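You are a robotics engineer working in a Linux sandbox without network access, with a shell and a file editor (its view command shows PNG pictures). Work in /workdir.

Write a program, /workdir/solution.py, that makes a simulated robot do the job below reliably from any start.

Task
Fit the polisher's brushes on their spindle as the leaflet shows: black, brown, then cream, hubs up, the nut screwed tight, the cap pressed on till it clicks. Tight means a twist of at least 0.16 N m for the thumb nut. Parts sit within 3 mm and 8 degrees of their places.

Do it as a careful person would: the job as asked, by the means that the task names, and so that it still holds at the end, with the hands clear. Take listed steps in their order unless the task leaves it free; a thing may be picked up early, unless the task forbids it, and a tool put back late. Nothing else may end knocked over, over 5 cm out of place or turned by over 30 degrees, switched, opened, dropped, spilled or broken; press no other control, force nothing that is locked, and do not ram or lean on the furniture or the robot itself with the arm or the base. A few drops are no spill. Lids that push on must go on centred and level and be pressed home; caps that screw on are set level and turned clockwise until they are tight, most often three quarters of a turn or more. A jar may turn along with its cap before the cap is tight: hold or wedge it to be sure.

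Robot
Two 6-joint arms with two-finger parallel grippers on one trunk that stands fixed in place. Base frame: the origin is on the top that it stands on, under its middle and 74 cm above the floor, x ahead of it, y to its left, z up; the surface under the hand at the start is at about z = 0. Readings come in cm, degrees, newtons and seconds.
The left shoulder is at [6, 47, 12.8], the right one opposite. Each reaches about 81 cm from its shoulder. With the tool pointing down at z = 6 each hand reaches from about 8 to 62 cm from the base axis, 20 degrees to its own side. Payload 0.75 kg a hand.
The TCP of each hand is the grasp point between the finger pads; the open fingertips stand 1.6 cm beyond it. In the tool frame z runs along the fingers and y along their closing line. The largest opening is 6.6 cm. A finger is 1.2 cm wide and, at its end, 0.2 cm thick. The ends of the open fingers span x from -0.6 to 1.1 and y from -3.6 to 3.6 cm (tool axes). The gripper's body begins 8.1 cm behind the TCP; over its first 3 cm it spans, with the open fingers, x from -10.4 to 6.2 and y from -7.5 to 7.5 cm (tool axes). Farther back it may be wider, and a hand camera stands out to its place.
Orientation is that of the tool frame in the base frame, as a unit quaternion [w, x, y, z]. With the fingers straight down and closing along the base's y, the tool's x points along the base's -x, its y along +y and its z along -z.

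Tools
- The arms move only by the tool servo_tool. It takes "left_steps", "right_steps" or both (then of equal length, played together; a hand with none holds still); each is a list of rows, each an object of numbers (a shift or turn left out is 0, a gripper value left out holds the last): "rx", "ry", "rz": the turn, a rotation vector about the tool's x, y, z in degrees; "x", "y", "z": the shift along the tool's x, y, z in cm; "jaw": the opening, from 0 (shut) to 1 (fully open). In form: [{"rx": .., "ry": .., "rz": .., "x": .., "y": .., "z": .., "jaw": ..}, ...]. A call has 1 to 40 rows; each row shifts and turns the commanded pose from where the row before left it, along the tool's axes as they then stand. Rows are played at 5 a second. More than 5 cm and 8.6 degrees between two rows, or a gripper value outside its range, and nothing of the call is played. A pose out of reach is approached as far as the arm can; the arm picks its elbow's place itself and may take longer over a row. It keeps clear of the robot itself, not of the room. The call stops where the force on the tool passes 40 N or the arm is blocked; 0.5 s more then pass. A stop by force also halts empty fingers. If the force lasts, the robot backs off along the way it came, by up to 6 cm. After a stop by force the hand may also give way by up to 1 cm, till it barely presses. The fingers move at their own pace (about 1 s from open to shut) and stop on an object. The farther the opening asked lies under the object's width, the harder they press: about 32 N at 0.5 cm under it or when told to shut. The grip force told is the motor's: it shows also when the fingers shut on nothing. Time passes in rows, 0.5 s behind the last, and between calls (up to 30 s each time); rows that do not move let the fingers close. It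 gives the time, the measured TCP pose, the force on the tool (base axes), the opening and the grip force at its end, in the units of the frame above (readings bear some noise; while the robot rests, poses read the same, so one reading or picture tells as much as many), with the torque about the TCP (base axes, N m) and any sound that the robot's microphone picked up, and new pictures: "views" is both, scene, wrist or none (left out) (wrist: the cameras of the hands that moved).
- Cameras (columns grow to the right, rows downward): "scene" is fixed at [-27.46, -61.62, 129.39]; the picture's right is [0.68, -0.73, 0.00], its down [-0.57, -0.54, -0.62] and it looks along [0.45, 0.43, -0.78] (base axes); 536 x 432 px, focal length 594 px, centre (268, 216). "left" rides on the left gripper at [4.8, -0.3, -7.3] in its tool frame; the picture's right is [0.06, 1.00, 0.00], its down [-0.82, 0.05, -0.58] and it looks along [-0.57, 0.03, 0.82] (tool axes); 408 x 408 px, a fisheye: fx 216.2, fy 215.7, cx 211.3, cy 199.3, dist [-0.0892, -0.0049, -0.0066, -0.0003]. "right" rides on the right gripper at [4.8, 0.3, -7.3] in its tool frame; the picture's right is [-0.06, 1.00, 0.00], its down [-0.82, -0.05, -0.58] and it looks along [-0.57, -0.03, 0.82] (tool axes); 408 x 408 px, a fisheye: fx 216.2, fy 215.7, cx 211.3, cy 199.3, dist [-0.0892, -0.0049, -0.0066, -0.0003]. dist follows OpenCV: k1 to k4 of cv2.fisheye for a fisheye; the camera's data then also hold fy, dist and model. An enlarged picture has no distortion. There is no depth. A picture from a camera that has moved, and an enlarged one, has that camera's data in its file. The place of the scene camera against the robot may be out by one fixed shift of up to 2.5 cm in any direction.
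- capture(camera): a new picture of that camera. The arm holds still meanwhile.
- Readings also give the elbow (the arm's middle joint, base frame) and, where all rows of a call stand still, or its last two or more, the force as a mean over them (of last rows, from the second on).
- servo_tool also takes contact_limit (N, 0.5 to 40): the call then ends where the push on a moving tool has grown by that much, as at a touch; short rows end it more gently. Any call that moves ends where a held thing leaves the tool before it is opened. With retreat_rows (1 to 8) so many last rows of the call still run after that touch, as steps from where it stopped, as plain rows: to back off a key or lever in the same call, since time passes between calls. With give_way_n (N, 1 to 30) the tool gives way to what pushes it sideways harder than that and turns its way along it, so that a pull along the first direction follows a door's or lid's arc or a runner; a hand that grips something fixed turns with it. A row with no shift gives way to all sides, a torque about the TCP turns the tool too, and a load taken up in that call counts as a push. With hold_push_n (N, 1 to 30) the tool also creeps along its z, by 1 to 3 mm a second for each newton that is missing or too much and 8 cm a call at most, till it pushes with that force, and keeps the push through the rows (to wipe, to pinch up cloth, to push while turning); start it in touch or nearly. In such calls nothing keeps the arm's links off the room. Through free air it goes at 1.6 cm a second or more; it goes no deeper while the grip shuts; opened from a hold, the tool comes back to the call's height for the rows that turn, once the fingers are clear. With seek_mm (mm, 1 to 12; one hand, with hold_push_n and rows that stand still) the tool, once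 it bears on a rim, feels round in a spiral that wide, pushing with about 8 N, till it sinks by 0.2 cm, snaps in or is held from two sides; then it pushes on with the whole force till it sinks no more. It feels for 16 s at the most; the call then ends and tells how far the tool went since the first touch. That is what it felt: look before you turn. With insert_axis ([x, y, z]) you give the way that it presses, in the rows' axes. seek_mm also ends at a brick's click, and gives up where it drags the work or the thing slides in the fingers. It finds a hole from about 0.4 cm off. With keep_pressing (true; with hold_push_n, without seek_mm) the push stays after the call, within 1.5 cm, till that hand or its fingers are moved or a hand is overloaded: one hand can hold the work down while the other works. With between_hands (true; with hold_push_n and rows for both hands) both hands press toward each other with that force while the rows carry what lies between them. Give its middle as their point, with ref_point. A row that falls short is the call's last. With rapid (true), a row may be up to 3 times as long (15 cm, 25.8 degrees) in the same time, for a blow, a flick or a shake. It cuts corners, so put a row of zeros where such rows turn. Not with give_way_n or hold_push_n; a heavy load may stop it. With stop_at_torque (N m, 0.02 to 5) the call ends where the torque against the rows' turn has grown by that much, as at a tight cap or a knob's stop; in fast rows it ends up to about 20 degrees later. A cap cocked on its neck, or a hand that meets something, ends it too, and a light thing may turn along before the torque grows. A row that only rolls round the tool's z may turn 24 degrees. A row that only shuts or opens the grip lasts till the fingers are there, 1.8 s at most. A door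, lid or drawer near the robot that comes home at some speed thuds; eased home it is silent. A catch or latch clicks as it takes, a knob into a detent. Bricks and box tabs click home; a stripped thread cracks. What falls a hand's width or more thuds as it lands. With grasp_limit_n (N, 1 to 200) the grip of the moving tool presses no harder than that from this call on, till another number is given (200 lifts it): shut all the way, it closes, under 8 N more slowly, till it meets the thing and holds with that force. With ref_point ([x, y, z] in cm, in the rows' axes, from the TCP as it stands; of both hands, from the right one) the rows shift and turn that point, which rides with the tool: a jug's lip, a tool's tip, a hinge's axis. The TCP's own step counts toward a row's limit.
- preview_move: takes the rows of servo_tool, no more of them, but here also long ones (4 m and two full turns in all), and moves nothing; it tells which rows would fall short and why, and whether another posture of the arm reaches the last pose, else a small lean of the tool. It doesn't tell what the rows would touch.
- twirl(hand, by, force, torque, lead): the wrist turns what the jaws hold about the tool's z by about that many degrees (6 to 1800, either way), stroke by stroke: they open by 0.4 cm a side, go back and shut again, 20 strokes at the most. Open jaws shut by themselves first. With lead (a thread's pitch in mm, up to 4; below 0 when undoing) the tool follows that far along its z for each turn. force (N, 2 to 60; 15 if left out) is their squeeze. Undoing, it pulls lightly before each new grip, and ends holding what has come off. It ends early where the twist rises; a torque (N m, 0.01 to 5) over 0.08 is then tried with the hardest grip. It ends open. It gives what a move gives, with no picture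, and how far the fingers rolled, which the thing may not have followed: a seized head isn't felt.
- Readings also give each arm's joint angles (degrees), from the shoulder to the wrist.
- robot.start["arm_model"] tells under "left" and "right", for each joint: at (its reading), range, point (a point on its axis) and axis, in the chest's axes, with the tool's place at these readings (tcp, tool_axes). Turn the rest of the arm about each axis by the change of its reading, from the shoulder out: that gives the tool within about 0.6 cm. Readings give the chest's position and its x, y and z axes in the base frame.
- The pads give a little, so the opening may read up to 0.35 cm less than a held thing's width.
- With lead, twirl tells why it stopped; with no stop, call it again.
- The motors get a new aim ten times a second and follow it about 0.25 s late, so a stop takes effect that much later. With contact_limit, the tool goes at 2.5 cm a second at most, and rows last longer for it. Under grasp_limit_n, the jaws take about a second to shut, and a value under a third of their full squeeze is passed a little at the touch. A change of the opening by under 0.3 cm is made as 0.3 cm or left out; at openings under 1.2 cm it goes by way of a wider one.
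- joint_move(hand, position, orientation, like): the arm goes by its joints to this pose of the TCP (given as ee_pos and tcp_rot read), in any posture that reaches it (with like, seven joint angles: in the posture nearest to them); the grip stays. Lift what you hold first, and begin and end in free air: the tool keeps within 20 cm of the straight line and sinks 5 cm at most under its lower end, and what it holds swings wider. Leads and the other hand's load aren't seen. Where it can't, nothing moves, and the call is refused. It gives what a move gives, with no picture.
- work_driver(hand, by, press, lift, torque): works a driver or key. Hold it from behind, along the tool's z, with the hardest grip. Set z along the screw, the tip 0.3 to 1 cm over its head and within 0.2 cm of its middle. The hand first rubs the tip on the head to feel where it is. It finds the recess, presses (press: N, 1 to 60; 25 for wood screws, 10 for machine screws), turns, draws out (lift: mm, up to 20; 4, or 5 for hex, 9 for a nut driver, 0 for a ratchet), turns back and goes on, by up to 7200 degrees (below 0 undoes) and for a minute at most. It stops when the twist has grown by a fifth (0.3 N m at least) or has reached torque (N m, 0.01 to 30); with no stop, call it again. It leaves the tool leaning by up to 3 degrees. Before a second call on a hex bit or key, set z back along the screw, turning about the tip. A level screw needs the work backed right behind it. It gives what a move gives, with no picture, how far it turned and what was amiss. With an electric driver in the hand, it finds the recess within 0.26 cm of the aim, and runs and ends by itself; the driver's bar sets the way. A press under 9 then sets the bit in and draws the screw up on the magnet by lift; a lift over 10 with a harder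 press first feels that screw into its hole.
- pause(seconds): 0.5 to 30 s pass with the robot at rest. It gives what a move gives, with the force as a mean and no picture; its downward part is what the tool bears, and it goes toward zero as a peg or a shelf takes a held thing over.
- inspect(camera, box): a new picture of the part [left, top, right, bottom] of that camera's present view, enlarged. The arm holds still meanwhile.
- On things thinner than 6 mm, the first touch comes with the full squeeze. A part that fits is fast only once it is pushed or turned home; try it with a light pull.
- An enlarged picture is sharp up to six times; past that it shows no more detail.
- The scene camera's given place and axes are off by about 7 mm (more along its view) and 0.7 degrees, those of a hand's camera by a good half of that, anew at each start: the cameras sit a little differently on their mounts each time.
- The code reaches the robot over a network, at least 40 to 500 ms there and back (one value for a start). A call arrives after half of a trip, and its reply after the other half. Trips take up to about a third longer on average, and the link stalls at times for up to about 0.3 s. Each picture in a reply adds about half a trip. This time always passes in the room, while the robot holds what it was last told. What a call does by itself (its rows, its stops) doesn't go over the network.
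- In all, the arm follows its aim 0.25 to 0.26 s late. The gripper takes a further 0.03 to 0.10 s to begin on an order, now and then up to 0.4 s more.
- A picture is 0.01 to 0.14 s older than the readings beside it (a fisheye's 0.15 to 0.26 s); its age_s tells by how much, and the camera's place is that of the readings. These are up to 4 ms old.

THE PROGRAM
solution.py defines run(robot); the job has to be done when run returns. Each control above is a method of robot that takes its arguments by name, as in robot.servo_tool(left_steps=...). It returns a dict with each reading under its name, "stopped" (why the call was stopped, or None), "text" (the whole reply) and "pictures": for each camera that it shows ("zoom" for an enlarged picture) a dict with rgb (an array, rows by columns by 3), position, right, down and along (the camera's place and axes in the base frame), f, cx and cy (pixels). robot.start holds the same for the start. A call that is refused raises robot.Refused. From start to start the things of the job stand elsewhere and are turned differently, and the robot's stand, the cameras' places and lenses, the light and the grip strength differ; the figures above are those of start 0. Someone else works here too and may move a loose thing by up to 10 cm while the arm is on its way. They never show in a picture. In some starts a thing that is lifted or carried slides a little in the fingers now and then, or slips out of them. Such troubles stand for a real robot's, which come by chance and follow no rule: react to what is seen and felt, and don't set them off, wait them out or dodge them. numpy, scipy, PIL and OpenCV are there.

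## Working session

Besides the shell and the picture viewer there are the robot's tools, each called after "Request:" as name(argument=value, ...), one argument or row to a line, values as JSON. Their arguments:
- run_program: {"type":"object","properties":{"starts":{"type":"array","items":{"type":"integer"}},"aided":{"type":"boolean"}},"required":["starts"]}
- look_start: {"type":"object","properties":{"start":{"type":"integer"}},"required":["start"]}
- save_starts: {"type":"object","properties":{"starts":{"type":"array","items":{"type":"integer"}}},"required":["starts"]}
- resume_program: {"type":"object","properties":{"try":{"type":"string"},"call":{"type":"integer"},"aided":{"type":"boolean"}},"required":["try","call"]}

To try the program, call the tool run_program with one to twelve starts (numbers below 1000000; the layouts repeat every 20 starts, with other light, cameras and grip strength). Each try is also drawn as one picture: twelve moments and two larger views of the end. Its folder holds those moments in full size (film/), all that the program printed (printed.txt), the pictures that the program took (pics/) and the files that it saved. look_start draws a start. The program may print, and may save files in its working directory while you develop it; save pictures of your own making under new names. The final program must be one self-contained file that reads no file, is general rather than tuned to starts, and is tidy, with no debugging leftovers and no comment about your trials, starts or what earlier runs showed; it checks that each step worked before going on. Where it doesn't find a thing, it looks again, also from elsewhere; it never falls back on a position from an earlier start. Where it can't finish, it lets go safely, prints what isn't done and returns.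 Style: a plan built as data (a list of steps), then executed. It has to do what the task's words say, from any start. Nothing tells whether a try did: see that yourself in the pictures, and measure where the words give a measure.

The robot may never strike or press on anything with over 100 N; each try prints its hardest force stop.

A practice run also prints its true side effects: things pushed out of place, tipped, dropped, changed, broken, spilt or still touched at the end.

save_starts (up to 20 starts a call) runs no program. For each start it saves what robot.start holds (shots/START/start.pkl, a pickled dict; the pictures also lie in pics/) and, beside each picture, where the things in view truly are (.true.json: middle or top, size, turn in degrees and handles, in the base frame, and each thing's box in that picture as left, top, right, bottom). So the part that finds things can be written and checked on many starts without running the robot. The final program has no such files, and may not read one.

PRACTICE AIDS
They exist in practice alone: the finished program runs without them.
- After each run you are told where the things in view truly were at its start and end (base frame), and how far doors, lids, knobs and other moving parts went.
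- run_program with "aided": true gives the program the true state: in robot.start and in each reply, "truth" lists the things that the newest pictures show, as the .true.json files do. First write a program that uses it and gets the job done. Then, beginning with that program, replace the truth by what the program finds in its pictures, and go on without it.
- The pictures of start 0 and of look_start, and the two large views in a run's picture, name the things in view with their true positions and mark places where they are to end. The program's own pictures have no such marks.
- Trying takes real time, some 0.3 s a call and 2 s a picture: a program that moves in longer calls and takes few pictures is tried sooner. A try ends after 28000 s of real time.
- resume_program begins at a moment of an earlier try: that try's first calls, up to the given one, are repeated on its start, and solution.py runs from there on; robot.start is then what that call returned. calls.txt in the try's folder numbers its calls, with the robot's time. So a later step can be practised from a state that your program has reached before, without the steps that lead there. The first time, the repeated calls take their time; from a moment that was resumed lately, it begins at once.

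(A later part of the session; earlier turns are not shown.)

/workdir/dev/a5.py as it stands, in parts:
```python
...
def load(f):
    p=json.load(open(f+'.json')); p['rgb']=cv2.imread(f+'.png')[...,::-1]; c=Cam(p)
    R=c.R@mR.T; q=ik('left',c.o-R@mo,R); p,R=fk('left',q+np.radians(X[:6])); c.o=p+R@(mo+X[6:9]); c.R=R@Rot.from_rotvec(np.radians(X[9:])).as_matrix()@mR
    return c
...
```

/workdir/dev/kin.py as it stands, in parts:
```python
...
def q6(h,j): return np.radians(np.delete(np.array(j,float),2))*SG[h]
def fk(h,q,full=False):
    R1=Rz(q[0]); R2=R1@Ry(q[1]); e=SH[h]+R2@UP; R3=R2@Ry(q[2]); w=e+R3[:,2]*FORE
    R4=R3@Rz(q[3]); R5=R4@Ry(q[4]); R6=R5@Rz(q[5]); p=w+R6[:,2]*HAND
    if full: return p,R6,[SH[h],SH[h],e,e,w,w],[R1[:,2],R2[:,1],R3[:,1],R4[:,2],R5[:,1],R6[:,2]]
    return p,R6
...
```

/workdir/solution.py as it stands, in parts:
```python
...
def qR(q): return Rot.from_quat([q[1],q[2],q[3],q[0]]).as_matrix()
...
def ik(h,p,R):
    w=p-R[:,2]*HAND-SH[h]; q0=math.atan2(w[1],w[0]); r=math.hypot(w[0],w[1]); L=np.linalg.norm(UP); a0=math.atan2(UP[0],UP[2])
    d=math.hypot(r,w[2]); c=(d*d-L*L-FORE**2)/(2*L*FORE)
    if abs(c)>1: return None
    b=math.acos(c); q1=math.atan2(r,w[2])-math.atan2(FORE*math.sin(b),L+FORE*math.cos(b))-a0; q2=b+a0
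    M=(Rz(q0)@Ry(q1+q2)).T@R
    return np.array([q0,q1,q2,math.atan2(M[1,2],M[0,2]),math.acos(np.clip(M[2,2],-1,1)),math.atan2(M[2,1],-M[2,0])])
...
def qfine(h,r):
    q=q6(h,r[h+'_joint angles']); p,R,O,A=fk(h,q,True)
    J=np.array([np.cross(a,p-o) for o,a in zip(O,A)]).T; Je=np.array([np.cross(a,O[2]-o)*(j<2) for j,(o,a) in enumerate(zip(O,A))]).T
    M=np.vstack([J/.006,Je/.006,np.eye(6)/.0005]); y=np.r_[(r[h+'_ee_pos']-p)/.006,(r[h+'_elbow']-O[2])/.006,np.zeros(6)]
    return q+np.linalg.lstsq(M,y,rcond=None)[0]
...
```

View /workdir/dev/s.png

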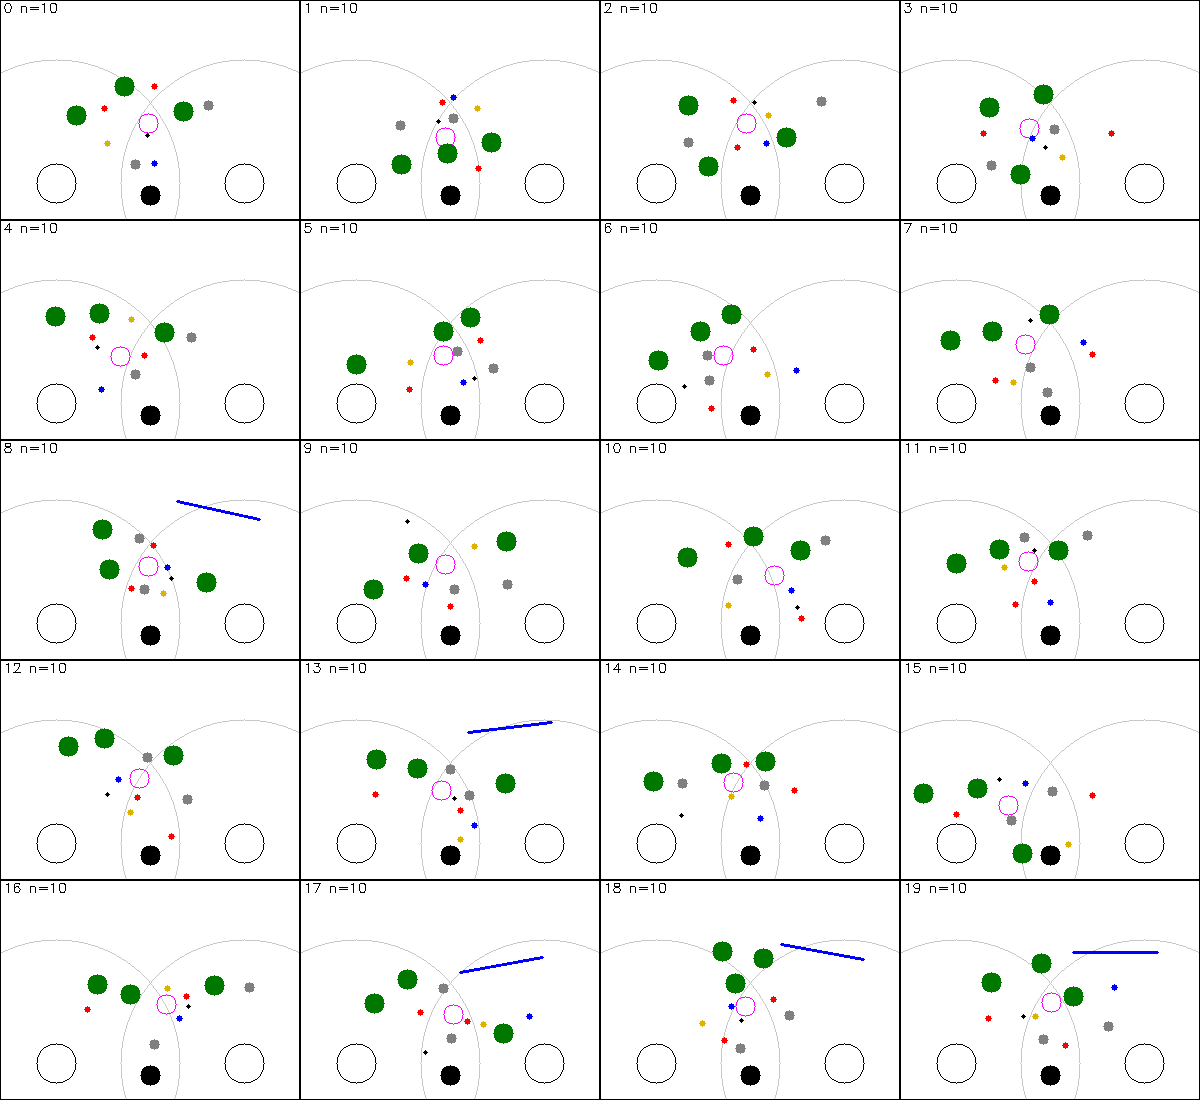

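View /workdir/dev/m_scene_0.png

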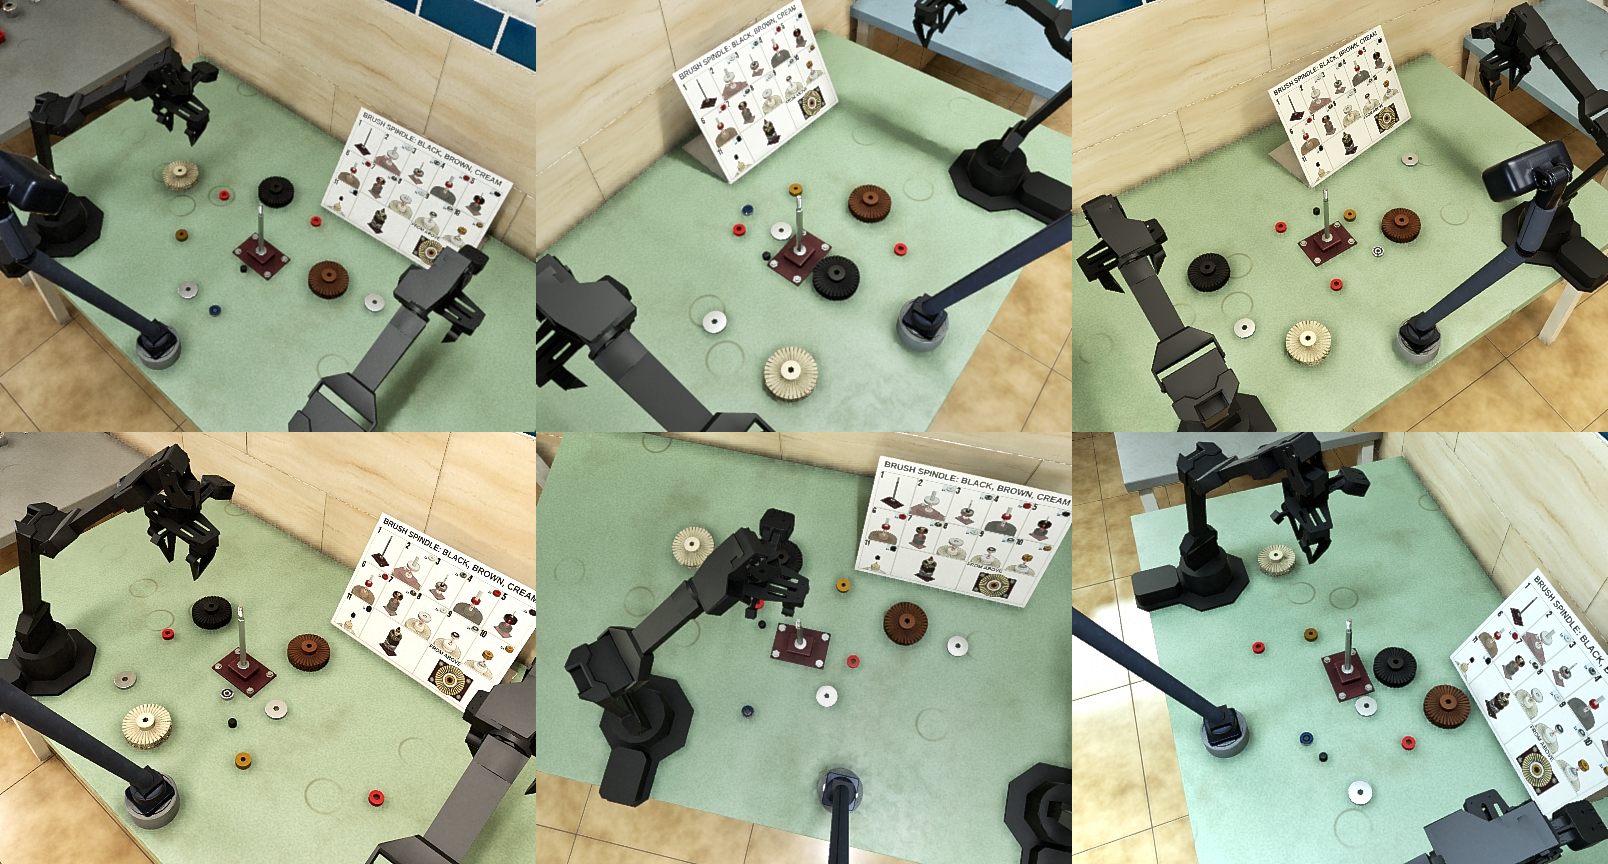

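```bash
cd /workdir; cat > dev/a12.py <<'E'
exec(open('solution.py').read())
s,log=pickle.load(open('runs/011_start0/log.pkl','rb')); h='left'
p=np.array(s['left_ee_pos']);R=qR(s['left_tcp_rot']); pq=None
for i,(n,k,r) in enumerate(log[:60]):
    if n!='servo_tool': continue
    for w in k[h+'_steps']:
        p=p+R@[w.get(x,0) for x in 'xyz']; R=R@Rot.from_rotvec(np.radians([w.get(x,0) for x in ('rx','ry','rz')])).as_matrix()
    qc=ik(h,p,R); q=qfine(h,r)
    if qc is None: continue
    if pq is not None and i>4: print(i,len(k[h+'_steps']),'dcmd',np.degrees(qc-pq[0]),'dq',np.degrees(q-pq[1]),'lag',np.degrees(qc-q))
    pq=(qc,q)
E
python3 dev/a12.py | sed 's/  */ /g'
```

```text
5 2 dcmd [-0.15 0.18 0.52 -0.35 -0.67 0.19] dq [-0.11 0.18 0.49 -0.01 -0.73 -0.1 ] lag [-0.16 0.23 0.66 -1.01 -0.76 0.76]
6 2 dcmd [-0.05 0.03 0.14 -0.3 -0.11 0.22] dq [-0.08 0.01 0.37 0.08 -0.38 -0.1 ] lag [-0.14 0.25 0.44 -1.39 -0.5 1.08]
7 4 dcmd [ 0. 1.81 0.63 -0.08 -2.44 0.08] dq [-0.01 1.65 0.74 -0.04 -2.4 0.1 ] lag [-0.12 0.41 0.33 -1.43 -0.54 1.06]
8 2 dcmd [ 0.03 0.12 -0.21 -0.3 0.15 0.22] dq [-0.05 0.15 0.05 0.01 -0.11 0.1 ] lag [-0.05 0.38 0.08 -1.74 -0.28 1.18]
9 2 dcmd [ 0.07 0.01 -0.27 -0.29 0.28 0.17] dq [ 0.01 0. 0. -0.1 -0. 0. ] lag [ 0.01 0.39 -0.19 -1.94 0. 1.35]
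10 2 dcmd [ 0.06 0.01 -0.27 -0.24 0.28 0.17] dq [ 0.06 0.04 -0.12 -0.19 0.22 0.2 ] lag [ 0.02 0.36 -0.34 -1.99 0.07 1.31]
11 2 dcmd [ 0.03 -0.01 -0.21 -0.17 0.17 0.07] dq [ 0.17 0. -0.07 -1.26 0.1 1.1 ] lag [-0.12 0.34 -0.48 -0.9 0.14 0.29]
12 2 dcmd [-0.06 -0.02 -0.16 0.41 0.09 -0.42] dq [ 0.01 -0. -0.04 -0.09 0.08 0. ] lag [-0.19 0.33 -0.61 -0.4 0.14 -0.13]
13 2 dcmd [-0.06 -0.01 -0.15 0.44 0.04 -0.4 ] dq [-0.03 0.06 -0.11 0.3 0.12 -0.4 ] lag [-0.23 0.26 -0.65 -0.25 0.06 -0.13]
14 3 dcmd [0. 0. 0. 0. 0. 0.] dq [-0.16 0.19 -0.47 0.87 0.46 -1. ] lag [-0.06 0.07 -0.18 -1.12 -0.39 0.87]
15 5 dcmd [-0. -4.47 -2.1 0.19 6.57 -0.21] dq [-0.05 -3.19 -1.6 -0.44 6.22 0.6 ] lag [-0.02 -1.21 -0.68 -0.49 -0.05 0.06]
18 3 dcmd [ 0.13 -6.45 -5.48 0.68 12. -0.09] dq [ 0.01 -6.39 -5.3 0.82 11.82 -0.2 ] lag [ 0.11 -1.28 -0.86 -0.63 0.14 0.17]
19 6 dcmd [ 0. -7.52 -21.1 0. 28.61 -0. ] dq [ -0.16 -7.58 -21.35 0.05 28.82 -0.1 ] lag [ 0.27 -1.22 -0.6 -0.69 -0.07 0.27]
20 7 dcmd [ 21.46 14.23 -15.84 0. 1.61 -0.01] dq [ 21.39 12.98 -16.05 -0.45 1.83 0.2 ] lag [ 0.34 0.03 -0.4 -0.23 -0.28 0.06]
21 1 dcmd [ 0. -0.66 6.08 0. -5.42 -0. ] dq [ 0.06 0.03 5.08 0.12 -5.07 -0.2 ] lag [ 0.27 -0.66 0.6 -0.35 -0.64 0.26]
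22 2 dcmd [ 0.2 -0.36 0.16 -0.22 -0.13 0.21] dq [ 0.35 -0.04 0.52 -0.49 -0.47 0.6 ] lag [ 0.12 -0.98 0.24 -0.08 -0.29 -0.12]
23 2 dcmd [-0.05 -0.33 -0.26 0.07 0.23 -0.19] dq [ 0.01 -0.08 0.31 0.11 0.11 -0.5 ] lag [ 0.07 -1.22 -0.32 -0.11 -0.18 0.18]
24 2 dcmd [-0.07 -0.16 -0.68 0.03 0.33 0.03] dq [-0.01 -0.01 -0.68 0.19 0.46 0. ] lag [ 0.02 -1.38 -0.33 -0.26 -0.3 0.21]
25 2 dcmd [-0.08 -0.23 -0.01 -0.06 -0.16 0.04] dq [-0.02 -0.28 -0.1 -0.14 -0.14 0.4 ] lag [-0.05 -1.32 -0.23 -0.19 -0.32 -0.14]
26 2 dcmd [-0.05 -0.14 0.34 -0. -0.34 -0.12] dq [ 0.04 -0.1 0.08 -0.11 -0.15 0. ] lag [-0.13 -1.37 0.03 -0.09 -0.52 -0.26]
27 2 dcmd [-0.07 -0.1 0.35 0.05 -0.31 -0.12] dq [-0.12 -0.19 0.29 0.09 -0.6 -0.2 ] lag [-0.09 -1.29 0.09 -0.12 -0.23 -0.18]
28 2 dcmd [ 0.02 -0.06 0.33 0. -0.07 0. ] dq [ 0.03 -0.01 -0. -0.08 -0.07 0. ] lag [-0.09 -1.34 0.42 -0.04 -0.23 -0.18]
29 2 dcmd [ 0.01 -0.07 0.36 0.04 -0.06 0. ] dq [-0.01 -0.09 0.55 0.01 -0.21 -0.1 ] lag [-0.06 -1.31 0.24 -0.01 -0.08 -0.08]
31 1 dcmd [ 0.24 0.06 0.1 -0.14 -0.16 0.27] dq [ 0. -0.02 0.01 -0. 0.09 0. ] lag [ 0.18 -1.23 0.32 -0.15 -0.33 0.19]
32 2 dcmd [ 0.21 0.16 -0.17 -0.07 0.09 0.25] dq [ 0.16 0. -0.02 -0.04 0.08 0.2 ] lag [ 0.23 -1.07 0.18 -0.18 -0.31 0.25]
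33 2 dcmd [ 0.08 0.17 -0.17 -0.02 0.05 0.1 ] dq [ 0.06 -0.01 -0. -0.08 0.03 0.3 ] lag [ 0.25 -0.89 0.01 -0.11 -0.29 0.04]
34 2 dcmd [ 0.03 0.17 -0.16 0.03 0.02 -0.07] dq [ 0.1 -0.01 0. 0.35 -0.09 -0.3 ] lag [ 0.18 -0.71 -0.15 -0.43 -0.17 0.28]
35 2 dcmd [-0.1 0.16 -0.12 -0.09 0.05 -0.01] dq [ 0. -0.01 -0.04 -0.2 0.29 0. ] lag [ 0.08 -0.54 -0.24 -0.33 -0.42 0.26]
36 2 dcmd [-0.08 0.22 -0.2 -0.02 -0.06 0.02] dq [ 0.05 -0.07 0.05 -0.28 -0.25 0.4 ] lag [-0.05 -0.24 -0.48 -0.06 -0.23 -0.11]
37 2 dcmd [-0.09 0.21 -0.11 0.12 -0.01 -0.16] dq [-0.05 0.08 -0.18 0.21 0.08 -0.1 ] lag [-0.09 -0.11 -0.41 -0.16 -0.32 -0.17]
38 2 dcmd [-0.07 0.15 0.05 0.01 -0.09 -0.11] dq [-0.1 -0.01 -0.14 -0.05 -0.2 -0.2 ] lag [-0.06 0.05 -0.21 -0.09 -0.2 -0.08]
39 2 dcmd [ 0.03 0.08 0.31 0.02 -0.09 0.04] dq [-0.04 0.26 -0.07 0.13 -0.05 -0.2 ] lag [ 0.01 -0.13 0.17 -0.21 -0.25 0.15]
40 3 dcmd [ 0. -0.04 0.63 -0. -0.59 0. ] dq [-0.02 0.01 0.28 -0.12 -0.25 0.2 ] lag [ 0.03 -0.17 0.52 -0.09 -0.59 -0.04]
41 3 dcmd [ 0.06 -0.18 0.83 -0.04 -0.65 0.08] dq [ 0. 0.01 0.7 0. -0.72 0. ] lag [ 0.08 -0.36 0.65 -0.14 -0.52 0.03]
42 3 dcmd [ 0.06 -0.2 0.86 -0.04 -0.66 0.08] dq [ 0.03 0. 0.62 0.13 -0.39 0.1 ] lag [ 0.11 -0.56 0.89 -0.3 -0.79 0.01]
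43 3 dcmd [ 0.01 -0.12 0.75 -0.01 -0.63 0.02] dq [ 0.07 -0. 1.02 -0.08 -0.78 0.1 ] lag [ 0.05 -0.68 0.63 -0.23 -0.65 -0.07]
44 3 dcmd [-0. -0.01 0.58 -0. -0.58 0. ] dq [ 0.02 -0. 0.68 -0.09 -0.71 0.1 ] lag [ 0.03 -0.68 0.53 -0.15 -0.52 -0.17]
45 3 dcmd [-0. -0. 0.57 -0. -0.57 0. ] dq [ 0.01 -0.03 0.93 0. -0.98 0. ] lag [ 0.03 -0.66 0.17 -0.16 -0.11 -0.16]
46 3 dcmd [-0. 0.01 0.57 -0. -0.57 0. ] dq [ 0.05 -0.07 0.38 -0.18 -0.4 0.1 ] lag [-0.02 -0.58 0.36 0.03 -0.28 -0.26]
47 3 dcmd [-0. 0.01 0.56 -0. -0.57 0. ] dq [-0.04 -0.03 0.54 0.1 -0.5 -0.2 ] lag [ 0.02 -0.54 0.37 -0.07 -0.35 -0.05]
48 3 dcmd [-0. 0.02 0.55 -0. -0.56 0. ] dq [ 0.04 0. 0.15 -0.07 -0.17 0.1 ] lag [-0.02 -0.53 0.77 -0.01 -0.74 -0.15]
49 3 dcmd [-0. 0.02 0.54 -0. -0.56 0. ] dq [-0.05 0. 0.98 0.16 -1.02 -0.1 ] lag [ 0.03 -0.5 0.33 -0.18 -0.29 -0.05]
50 3 dcmd [-0. 0.03 0.53 -0. -0.56 0. ] dq [-0.08 0.08 -0.1 0.18 0.09 -0.2 ] lag [ 0.1 -0.56 0.96 -0.36 -0.94 0.16]
51 3 dcmd [-0. 0.04 0.52 -0. -0.56 0. ] dq [ 0.1 -0.08 0.8 -0.2 -0.8 0.1 ] lag [ 0.01 -0.44 0.68 -0.16 -0.69 0.06]
52 3 dcmd [-0. 0.04 0.51 -0. -0.55 0. ] dq [-0.04 0.09 0.19 0.08 -0.3 0. ] lag [ 0.05 -0.49 1. -0.25 -0.95 0.07]
53 3 dcmd [-0. 0.05 0.5 -0. -0.55 0. ] dq [ 0.01 -0.11 0.79 0.02 -1.4 0. ] lag [ 0.04 -0.34 0.72 -0.27 -0.1 0.07]
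54 3 dcmd [-0. 0.05 0.5 -0. -0.55 0. ] dq [-0.01 -0.01 0.26 -0.01 -0.29 0. ] lag [ 0.05 -0.27 0.96 -0.26 -0.36 0.07]
55 3 dcmd [-0. 0.06 0.49 -0. -0.55 0. ] dq [-0.03 -0.1 0.25 0.08 -0.35 0. ] lag [ 0.08 -0.11 1.19 -0.34 -0.56 0.08]
56 3 dcmd [-0. 0.06 0.48 -0. -0.55 0. ] dq [ 0.02 -0.01 0.17 0.01 -0.27 0.1 ] lag [ 0.07 -0.04 1.5 -0.36 -0.84 -0.02]
57 3 dcmd [-0. 0.07 0.47 -0. -0.54 0. ] dq [ 0.02 -0.13 0.64 -0.08 -0.93 0.3 ] lag [ 0.05 0.16 1.33 -0.28 -0.45 -0.31]
58 3 dcmd [-0. 0.07 0.47 -0. -0.54 0. ] dq [ 0. -0.01 0.38 0. -0.48 -0.4 ] lag [ 0.04 0.24 1.42 -0.28 -0.51 0.09]
```

```bash
cd /workdir; python3 - <<'E'
import pickle,numpy as np
exec(open('dev/lib0.py').read());exec(open('dev/kin.py').read())
np.set_printoptions(precision=3,suppress=True,linewidth=200)
for i in range(0,20,2):
    s=pickle.load(open(f'shots/{i}/start.pkl','rb'))
    o=[]
    for h in ('left','right'):
        p,R=fk(h,q6(h,s[h+'_joint angles'])); c=s['pictures'][h]; R=qR(s[h+'_tcp_rot'])
        Rc=R.T@np.array([c['right'],c['down'],c['along']]).T
        o+=[np.linalg.norm(p-s[h+'_ee_pos']).round(2),R.T@(np.array(c['position'])-s[h+'_ee_pos']),Rc[:,2]]
    print(i,s['chest position'],*o)
print(s['arm_model']); print({k:v for k,v in s['pictures']['left'].items() if k!='rgb'})
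E
```

```text
0 [0.01, 0.03, 12.79] 0.03 [ 4.829 -0.185 -7.394] [-0.574  0.033  0.818] 0.03 [ 4.817  0.449 -7.353] [-0.574 -0.037  0.818]
2 [-0.0, 0.0, 12.81] 0.04 [ 4.867 -0.359 -7.392] [-0.575  0.037  0.818] 0.04 [ 4.937  0.275 -7.332] [-0.575 -0.034  0.818]
4 [0.01, -0.0, 12.8] 0.02 [ 4.714 -0.31  -7.385] [-0.572  0.035  0.819] 0.02 [ 4.638  0.234 -7.335] [-0.574 -0.035  0.818]
6 [-0.01, 0.0, 12.81] 0.04 [ 4.673 -0.362 -7.237] [-0.573  0.035  0.819] 0.02 [ 4.788  0.164 -7.333] [-0.573 -0.034  0.819]
8 [-0.02, -0.01, 12.79] 0.03 [ 4.859 -0.285 -7.393] [-0.573  0.034  0.819] 0.04 [ 4.912  0.315 -7.342] [-0.572 -0.036  0.819]
10 [-0.0, 0.02, 12.8] 0.01 [ 4.719 -0.195 -7.384] [-0.573  0.034  0.819] 0.03 [ 4.746  0.415 -7.317] [-0.573 -0.036  0.819]
12 [-0.01, -0.0, 12.8] 0.03 [ 4.779 -0.21  -7.373] [-0.574  0.033  0.818] 0.05 [ 4.797  0.42  -7.323] [-0.574 -0.037  0.818]
14 [0.0, 0.0, 12.78] 0.05 [ 4.718 -0.336 -7.366] [-0.572  0.035  0.819] 0.05 [ 4.668  0.194 -7.355] [-0.572 -0.034  0.819]
16 [0.01, 0.02, 12.8] 0.02 [ 4.704 -0.365 -7.393] [-0.574  0.034  0.818] 0.04 [ 4.728  0.205 -7.314] [-0.575 -0.037  0.817]
18 [0.01, 0.01, 12.82] 0.06 [ 4.762 -0.359 -7.334] [-0.574  0.034  0.818] 0.03 [ 4.779  0.155 -7.323] [-0.574 -0.034  0.818]
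{'left': {'at': [0.19, -19.15, 0.0, 90.93, -0.22, 108.86, -0.14], 'range': [[-175.0, 175.0], [-104.0, 70.0], [0.0, 0.0], [2.0, 178.0], [-175.0, 175.0], [-105.0, 126.0], [-175.0, 175.0]], 'point': [[6.0, 47.0, -4.8], [6.0, 47.0, 0.0], [6.0, 47.0, 0.0], [1.78, 47.01, 30.3], [20.78, 46.95, 36.55], [30.28, 46.92, 39.68], [30.16, 46.96, 29.21]], 'axis': [[0.0, 0.0, -1.0], [0.0033, 1.0, 0.0], [0.0, 0.0, 0.0], [0.0033, 1.0, 0.0], [-0.9498, 0.0032, -0.3128], [0.0021, 1.0, 0.0036], [0.011, -0.0036, 0.9999]], 'slides': [False, False, False, False, False, False, False], 'tcp': [30.07, 46.99, 19.71], 'tool_axes': [[-0.9999, 0.0038, 0.0102], [0.0039, 1.0, 0.0036], [-0.0102, 0.0036, -0.9999]]}, 'right': {'at': [0.05, -19.08, 0.0, 90.9, 0.11, 108.93, 0.11], 'range': [[-175.0, 175.0], [-104.0, 70.0], [0.0, 0.0], [2.0, 178.0], [-175.0, 175.0], [-105.0, 126.0], [-175.0, 175.0]], 'point': [[6.0, -47.0, -4.8], [6.0, -47.0, 0.0], [6.0, -47.0, 0.0], [1.82, -47.0, 30.3], [20.82, -46.99, 36.54], [30.32, -46.98, 39.66], [30.18, -46.96, 29.19]], 'axis': [[0.0, 0.0, 1.0], [-0.0009, 1.0, 0.0], [0.0, 0.0, 0.0], [-0.0009, 1.0, 0.0], [0.9501, 0.0009, 0.312], [-0.0015, 1.0, 0.0018], [-0.0131, 0.0018, -0.9999]], 'slides': [False, False, False, False, False, False, False], 'tcp': [30.07, -46.94, 19.69], 'tool_axes': [[-0.9999, 0.0011, 0.0124], [0.0012, 1.0, 0.0017], [-0.0123, 0.0018, -0.9999]]}}
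{'position': array([25.39, 46.63, 39.9 ]), 'right': array([-0.056,  0.998,  0.004]), 'down': array([0.823, 0.044, 0.567]), 'along': array([ 0.566,  0.035, -0.824]), 'f': 216.2, 'cx': 211.3, 'cy': 199.3, 'fy': 215.7, 'dist': array([-0.089, -0.005, -0.007, -0.   ]), 'model': 'fisheye', 'age_s': 0.242}
```

```bash
cd /workdir; python3 - <<'E'
import pickle,numpy as np
s,log=pickle.load(open('runs/011_start0/log.pkl','rb'))
seen=set()
for n,k,r in log:
    if n in('capture','inspect') and n not in seen:
        seen.add(n); print(n,k,list(r.keys())); print(r['text'][:600]); 
        for c,p in r['pictures'].items(): print(c,{k:(v if k!='rgb' else v.shape) for k,v in p.items()})
print(log[1][2]['text'][:400])
E
```

```text
capture {'camera': 'left'} ['stopped', 'text', 'taken', 'truth', 'pictures']
taken
left {'position': array([14.5 ,  6.26, 11.53]), 'right': array([ 0.9563,  0.283 , -0.0724]), 'down': array([ 0.1846, -0.3937,  0.9005]), 'along': array([ 0.2264, -0.8746, -0.4287]), 'f': 216.2, 'cx': 211.3, 'cy': 199.3, 'fy': 215.7, 'dist': array([-0.0892, -0.0049, -0.0066, -0.0003]), 'model': 'fisheye', 'age_s': 0.225, 'rgb': (408, 408, 3)}
inspect {'camera': 'left', 'box': [150, 110, 280, 240]} ['stopped', 'text', '2.77 times; it has an f, cx and cy of its own', 'truth', 'pictures']
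2.77 times; it has an f, cx and cy of its own
zoom {'position': array([14.23,  6.44,  8.98]), 'right': array([ 0.9529,  0.2935, -0.0766]), 'down': array([ 0.1997, -0.4167,  0.8869]), 'along': array([ 0.2284, -0.8603, -0.4557]), 'f': 599.2, 'cx': 190.9, 'cy': 284.9, 'age_s': 0.211, 'rgb': (408, 408, 3)}
clock: 4.3
left_ee_pos: [16.13, -1.17, 21.38]
left_tcp_rot: [0.184, 0.598, 0.759, -0.179]
left_wrist_force: [0.5, 0.7, 1.4]
left_torque: [0.1, -0.03, -0.02]
left_gripper_width: 4.99
left_gripper_force: 0.1
left_joint angles: [77.0, 6.9, 0.0, 89.2, 3.3, 54.4, -0.7]
left_elbow: [8.1, 37.68, 41.91]
right_ee_pos: [30.08, -46.98, 32.47]
right_tcp_rot: [-0.006, -0.002, 1.0, 0.0]
right_wrist_force: [0.7,
```

```bash
mkdir -p /workdir/src; cd /workdir; cat > src/a_geometry.py <<'E'
import math
from collections import namedtuple

import cv2
import numpy as np
from scipy.optimize import least_squares
from scipy.spatial.transform import Rotation

# ---------------------------------------------------------------- geometry
# Lengths are in cm, poses are 4 x 4 matrices, and most functions take stacks of them.

SHOULDER = {'left': np.array([6.0, 47.0, 12.8]), 'right': np.array([6.0, -47.0, 12.8])}
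UPPER_ARM = np.array([5.955, 0.0, 30.0])
FOREARM = 30.0
HAND = 19.97
JOINT_AXES = (2, 1, 1, 2, 1, 2)
JOINT_LOW = np.radians([-170, -98, 26, -110, 14, -165])
JOINT_HIGH = np.radians([170, 66, 160, 110, 121, 165])
STIFFNESS = np.array([73.0, 245.0, 280.0, 30.0, 100.0, 9.0])    # N m per radian
UP = np.array([0.0, 0.0, 1.0])


def turn(axis, angle):
    """The pose turned by angle (radians) about the x, y or z axis (0, 1, 2)."""
    pose = np.zeros(np.shape(angle) + (4, 4))
    i, j = (axis + 1) % 3, (axis + 2) % 3
    pose[..., axis, axis] = pose[..., 3, 3] = 1
    pose[..., i, i] = pose[..., j, j] = np.cos(angle)
    pose[..., j, i] = np.sin(angle)
    pose[..., i, j] = -np.sin(angle)
    return pose


def shift(vector):
    pose = np.tile(np.eye(4), np.shape(vector)[:-1] + (1, 1))
    pose[..., :3, 3] = vector
    return pose


def pose_from(position, rotation):
    pose = shift(position)
    pose[..., :3, :3] = rotation.as_matrix()
    return pose


def apply(pose, points):
    """Points given in the pose's axes, in the outer axes."""
    return np.asarray(points) @ pose[:3, :3].T + pose[:3, 3]


def angle_between(a, b):
    """The turn from pose a to pose b, as a rotation vector in degrees in a's axes."""
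    return Rotation.from_matrix(a[:3, :3].T @ b[:3, :3]).as_rotvec(degrees=True)


def tool_pose(position, heading, lean, point=(0.0, 0.0, 0.0)):
    """Fingers down but leaning toward heading (degrees), with that point of the tool at position."""
    return (shift(position) @ turn(2, np.radians(heading)) @ turn(1, np.radians(180 - np.asarray(lean)))
            @ shift(-np.asarray(point)))


def line(start, end, step=3.0, degrees=6.0):
    """Poses along the straight way from start (left out) to end."""
    way, swing = end[:3, 3] - start[:3, 3], angle_between(start, end)
    count = max(1, math.ceil(max(np.linalg.norm(way) / step, np.linalg.norm(swing) / degrees)))
    share = np.arange(1, count + 1)[:, None] / count
    return shift(share * way) @ start @ pose_from(0 * share * way, Rotation.from_rotvec(share * swing, degrees=True))


def bearing(side, position):
    way = np.asarray(position)[:2] - SHOULDER[side][:2]
    return math.degrees(math.atan2(way[1], way[0]))


def distance(a, b):
    """The level distance between two places."""
    return math.hypot(a[0] - b[0], a[1] - b[1])


def chain(side, joints):
    """The poses of the six joints and, last, of the tool."""
    links = (SHOULDER[side], 0 * UP, UPPER_ARM, FOREARM * UP, 0 * UP, 0 * UP)
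    poses = [np.eye(4)]
    for k, (link, axis) in enumerate(zip(links, JOINT_AXES)):
        poses.append(poses[-1] @ shift(link) @ turn(axis, joints[..., k]))
    return poses[1:] + [poses[-1] @ shift(HAND * UP)]


def forward(side, joints):
    return chain(side, joints)[-1]


def inverse(side, pose):
    """The joint angles for a tool pose; out of reach, those of the stretched arm."""
    wrist = pose[..., :3, 3] - HAND * pose[..., :3, 2] - SHOULDER[side]
    upper, kink = np.linalg.norm(UPPER_ARM), math.atan2(UPPER_ARM[0], UPPER_ARM[2])
    bend = np.arccos(np.clip(((wrist ** 2).sum(-1) - upper ** 2 - FOREARM ** 2) / (2 * upper * FOREARM), -1, 1))
    waist = np.arctan2(wrist[..., 1], wrist[..., 0])
    shoulder = (np.arctan2(np.hypot(wrist[..., 0], wrist[..., 1]), wrist[..., 2]) - kink
                - np.arctan2(FOREARM * np.sin(bend), upper + FOREARM * np.cos(bend)))
    rest = turn(1, -shoulder - bend - kink) @ turn(2, -waist) @ pose
    return np.stack([waist, shoulder, bend + kink, np.arctan2(rest[..., 1, 2], rest[..., 0, 2]),
                     np.arccos(np.clip(rest[..., 2, 2], -1, 1)), np.arctan2(rest[..., 2, 1], -rest[..., 2, 0])], -1)


def jacobian(side, joints, point):
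    """How a point of the tool moves with each joint, in cm per radian (3 x 6)."""
    poses = chain(side, joints)
    place = apply(poses[-1], point)
    return np.array([np.cross(pose[:3, axis], place - pose[:3, 3]) for pose, axis in zip(poses, JOINT_AXES)]).T

E
cat > dev/harness.py <<'E'


# ---- dev harness (not part of the final program)
import pickle as _pk, time as _tm
class _Logged:
    def __init__(s, r): s._r=r; s.start=r.start; s.Refused=r.Refused; s.log=[]; s.notes=[]
    def __getattr__(s, n):
        f=getattr(s._r,n)
        def g(**k):
            r=f(**k); s.log.append((n,k,r)); return r
        return g
_run=run
def run(robot):
    np.set_printoptions(precision=2,suppress=True,linewidth=200)
    global LOG
    LOG=_Logged(robot); t=_tm.process_time()
    try: _run(LOG)
    finally:
        _pk.dump((robot.start,LOG.log,LOG.notes),open('log.pkl','wb')); print('cpu',round(_tm.process_time()-t))
E
cat > dev/exp11.py <<'E'
GRIP=np.array([0.1,0,1.0])
class Arm:
    def __init__(s,robot,side):
        s.r=robot; s.side=side; s.state=robot.start; s.aim=s.read(); s.offsets=np.zeros(6)
        s.slack=np.radians([[-.2,-1.2,-.5,-.4,-.4,-.3],[.2,.3,.5,.4,.4,.3]]); s.lead=np.zeros(6)
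    def read(s):
        w,x,y,z=s.state[s.side+'_tcp_rot']; return pose_from(np.array(s.state[s.side+'_ee_pos']),Rotation.from_quat([x,y,z,w]))
    def joints(s): return inverse(s.side,s.read())+s.offsets
    def send(s,aims,**k):
        rows=[]
        for a in aims:
            for p in line(s.aim,a,4.5,8):
                d=(np.linalg.inv(s.aim)@p)[:3,3]; rows.append(dict(zip(('x','y','z','rx','ry','rz'),map(float,[*d,*angle_between(s.aim,p)])))); s.aim=p
        for i in range(0,len(rows),40): s.state=s.r.servo_tool(**{s.side+'_steps':rows[i:i+40]},**k)
        if 'out of reach' in s.state['text'] or s.state['stopped']: print('!!',s.state['text'][-200:])
    def follow(s,poses,learn=True,still=0,**k):
        q0=s.joints(); Q=inverse(s.side,poses); prev=q0; aims=[]; eps=np.radians([.06,.06,.1,.2,.15,.5])
        for q in Q:
            d=q-prev; s.lead=np.where(d>eps,s.slack[1],np.where(d<-eps,s.slack[0],s.lead)); prev=np.where(abs(d)>eps,q,prev)
            aims.append(forward(s.side,q+s.lead-s.offsets))
        s.send(aims+aims[-1:]*still,**k)
        q1=s.joints(); lag=Q[-1]+s.lead-q1; e=Q[-1]-q1
        if learn:
            for j in range(6):
                k=int(s.lead[j]==s.slack[1,j])
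                if s.lead[j] in s.slack[:,j]: s.slack[k,j]+=.5*e[j]; s.lead[j]=s.slack[k,j]
        return apply(poses[-1],GRIP)-apply(forward(s.side,q1),GRIP),np.degrees(e)
SURVEY=[(15,30,31,25,-5,0),(-10,42,29,-30,5,12),(-35,27,36,10,-20,-12),(-45,40,29,35,0,0),(-60,38,30,-10,15,-15),(-80,28,33,-35,-10,10),(-85,38,28,30,-15,0)]
def run(robot):
    for side,sg in (('left',1),('right',-1)):
        a=Arm(robot,side)
        for b,r,z,h,lean,roll in SURVEY+[(10,26,32,0,0,0)]:
            P=SHOULDER[side]*[1,1,0]+[r*np.cos(np.radians(b)),sg*r*np.sin(np.radians(b)),z]
            T=tool_pose(P,sg*(b+h),lean)@turn(0,np.radians(sg*roll))
            e,eq=a.follow(line(a.aim,T),still=1); out=[e]
            if side=='left':
              for i in range(4):
                e,eq=a.follow(T[None],still=1); out.append(e)
            print(side,np.degrees(inverse(side,T)).round(),*out,np.degrees(a.slack).ravel())
            if b!=10: robot.capture(camera=side)
    robot.capture(camera='scene')
E
cat src/a_geometry.py dev/exp11.py dev/harness.py > solution.py; python3 - <<'E'
exec(open('solution.py').read())
for b,r,z,h,lean,roll in SURVEY:
    P=SHOULDER['left']*[1,1,0]+[r*np.cos(np.radians(b)),r*np.sin(np.radians(b)),z]
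    T=tool_pose(P,(b+h),lean)@turn(0,np.radians(roll)); q=inverse('left',T); print(np.degrees(q).round(),np.abs(forward('left',q)-T).max().round(4),(q>JOINT_LOW).all(),(q<JOINT_HIGH).all())
E
```

```text
[ 16.  -6.  82.  -2. 109. -24.] 0.0 True True
[ -4.  16.  57. -13. 109.  32.] 0.0 True True
[-40.   2.  65.   9. 135.  -7.] 0.0 True False
[-45.  10.  65.   0. 105. -35.] 0.0 True True
[-67.  -6.  85.  14.  85.   1.] 0.0 True True
[-78.  -3.  75.  -3. 122.  35.] 0.0 True False
[-82.  15.  62.  -7. 117. -29.] 0.0 True True
```

```bash
cd /workdir; sed -i 's/(-35,27,36,10,-20,-12)/(-35,24,31,10,-10,-12)/; s/(-80,28,33,-35,-10,10)/(-80,28,33,-35,-5,10)/' dev/exp11.py; cat src/a_geometry.py dev/exp11.py dev/harness.py > solution.py
```

```text
(no output)
```

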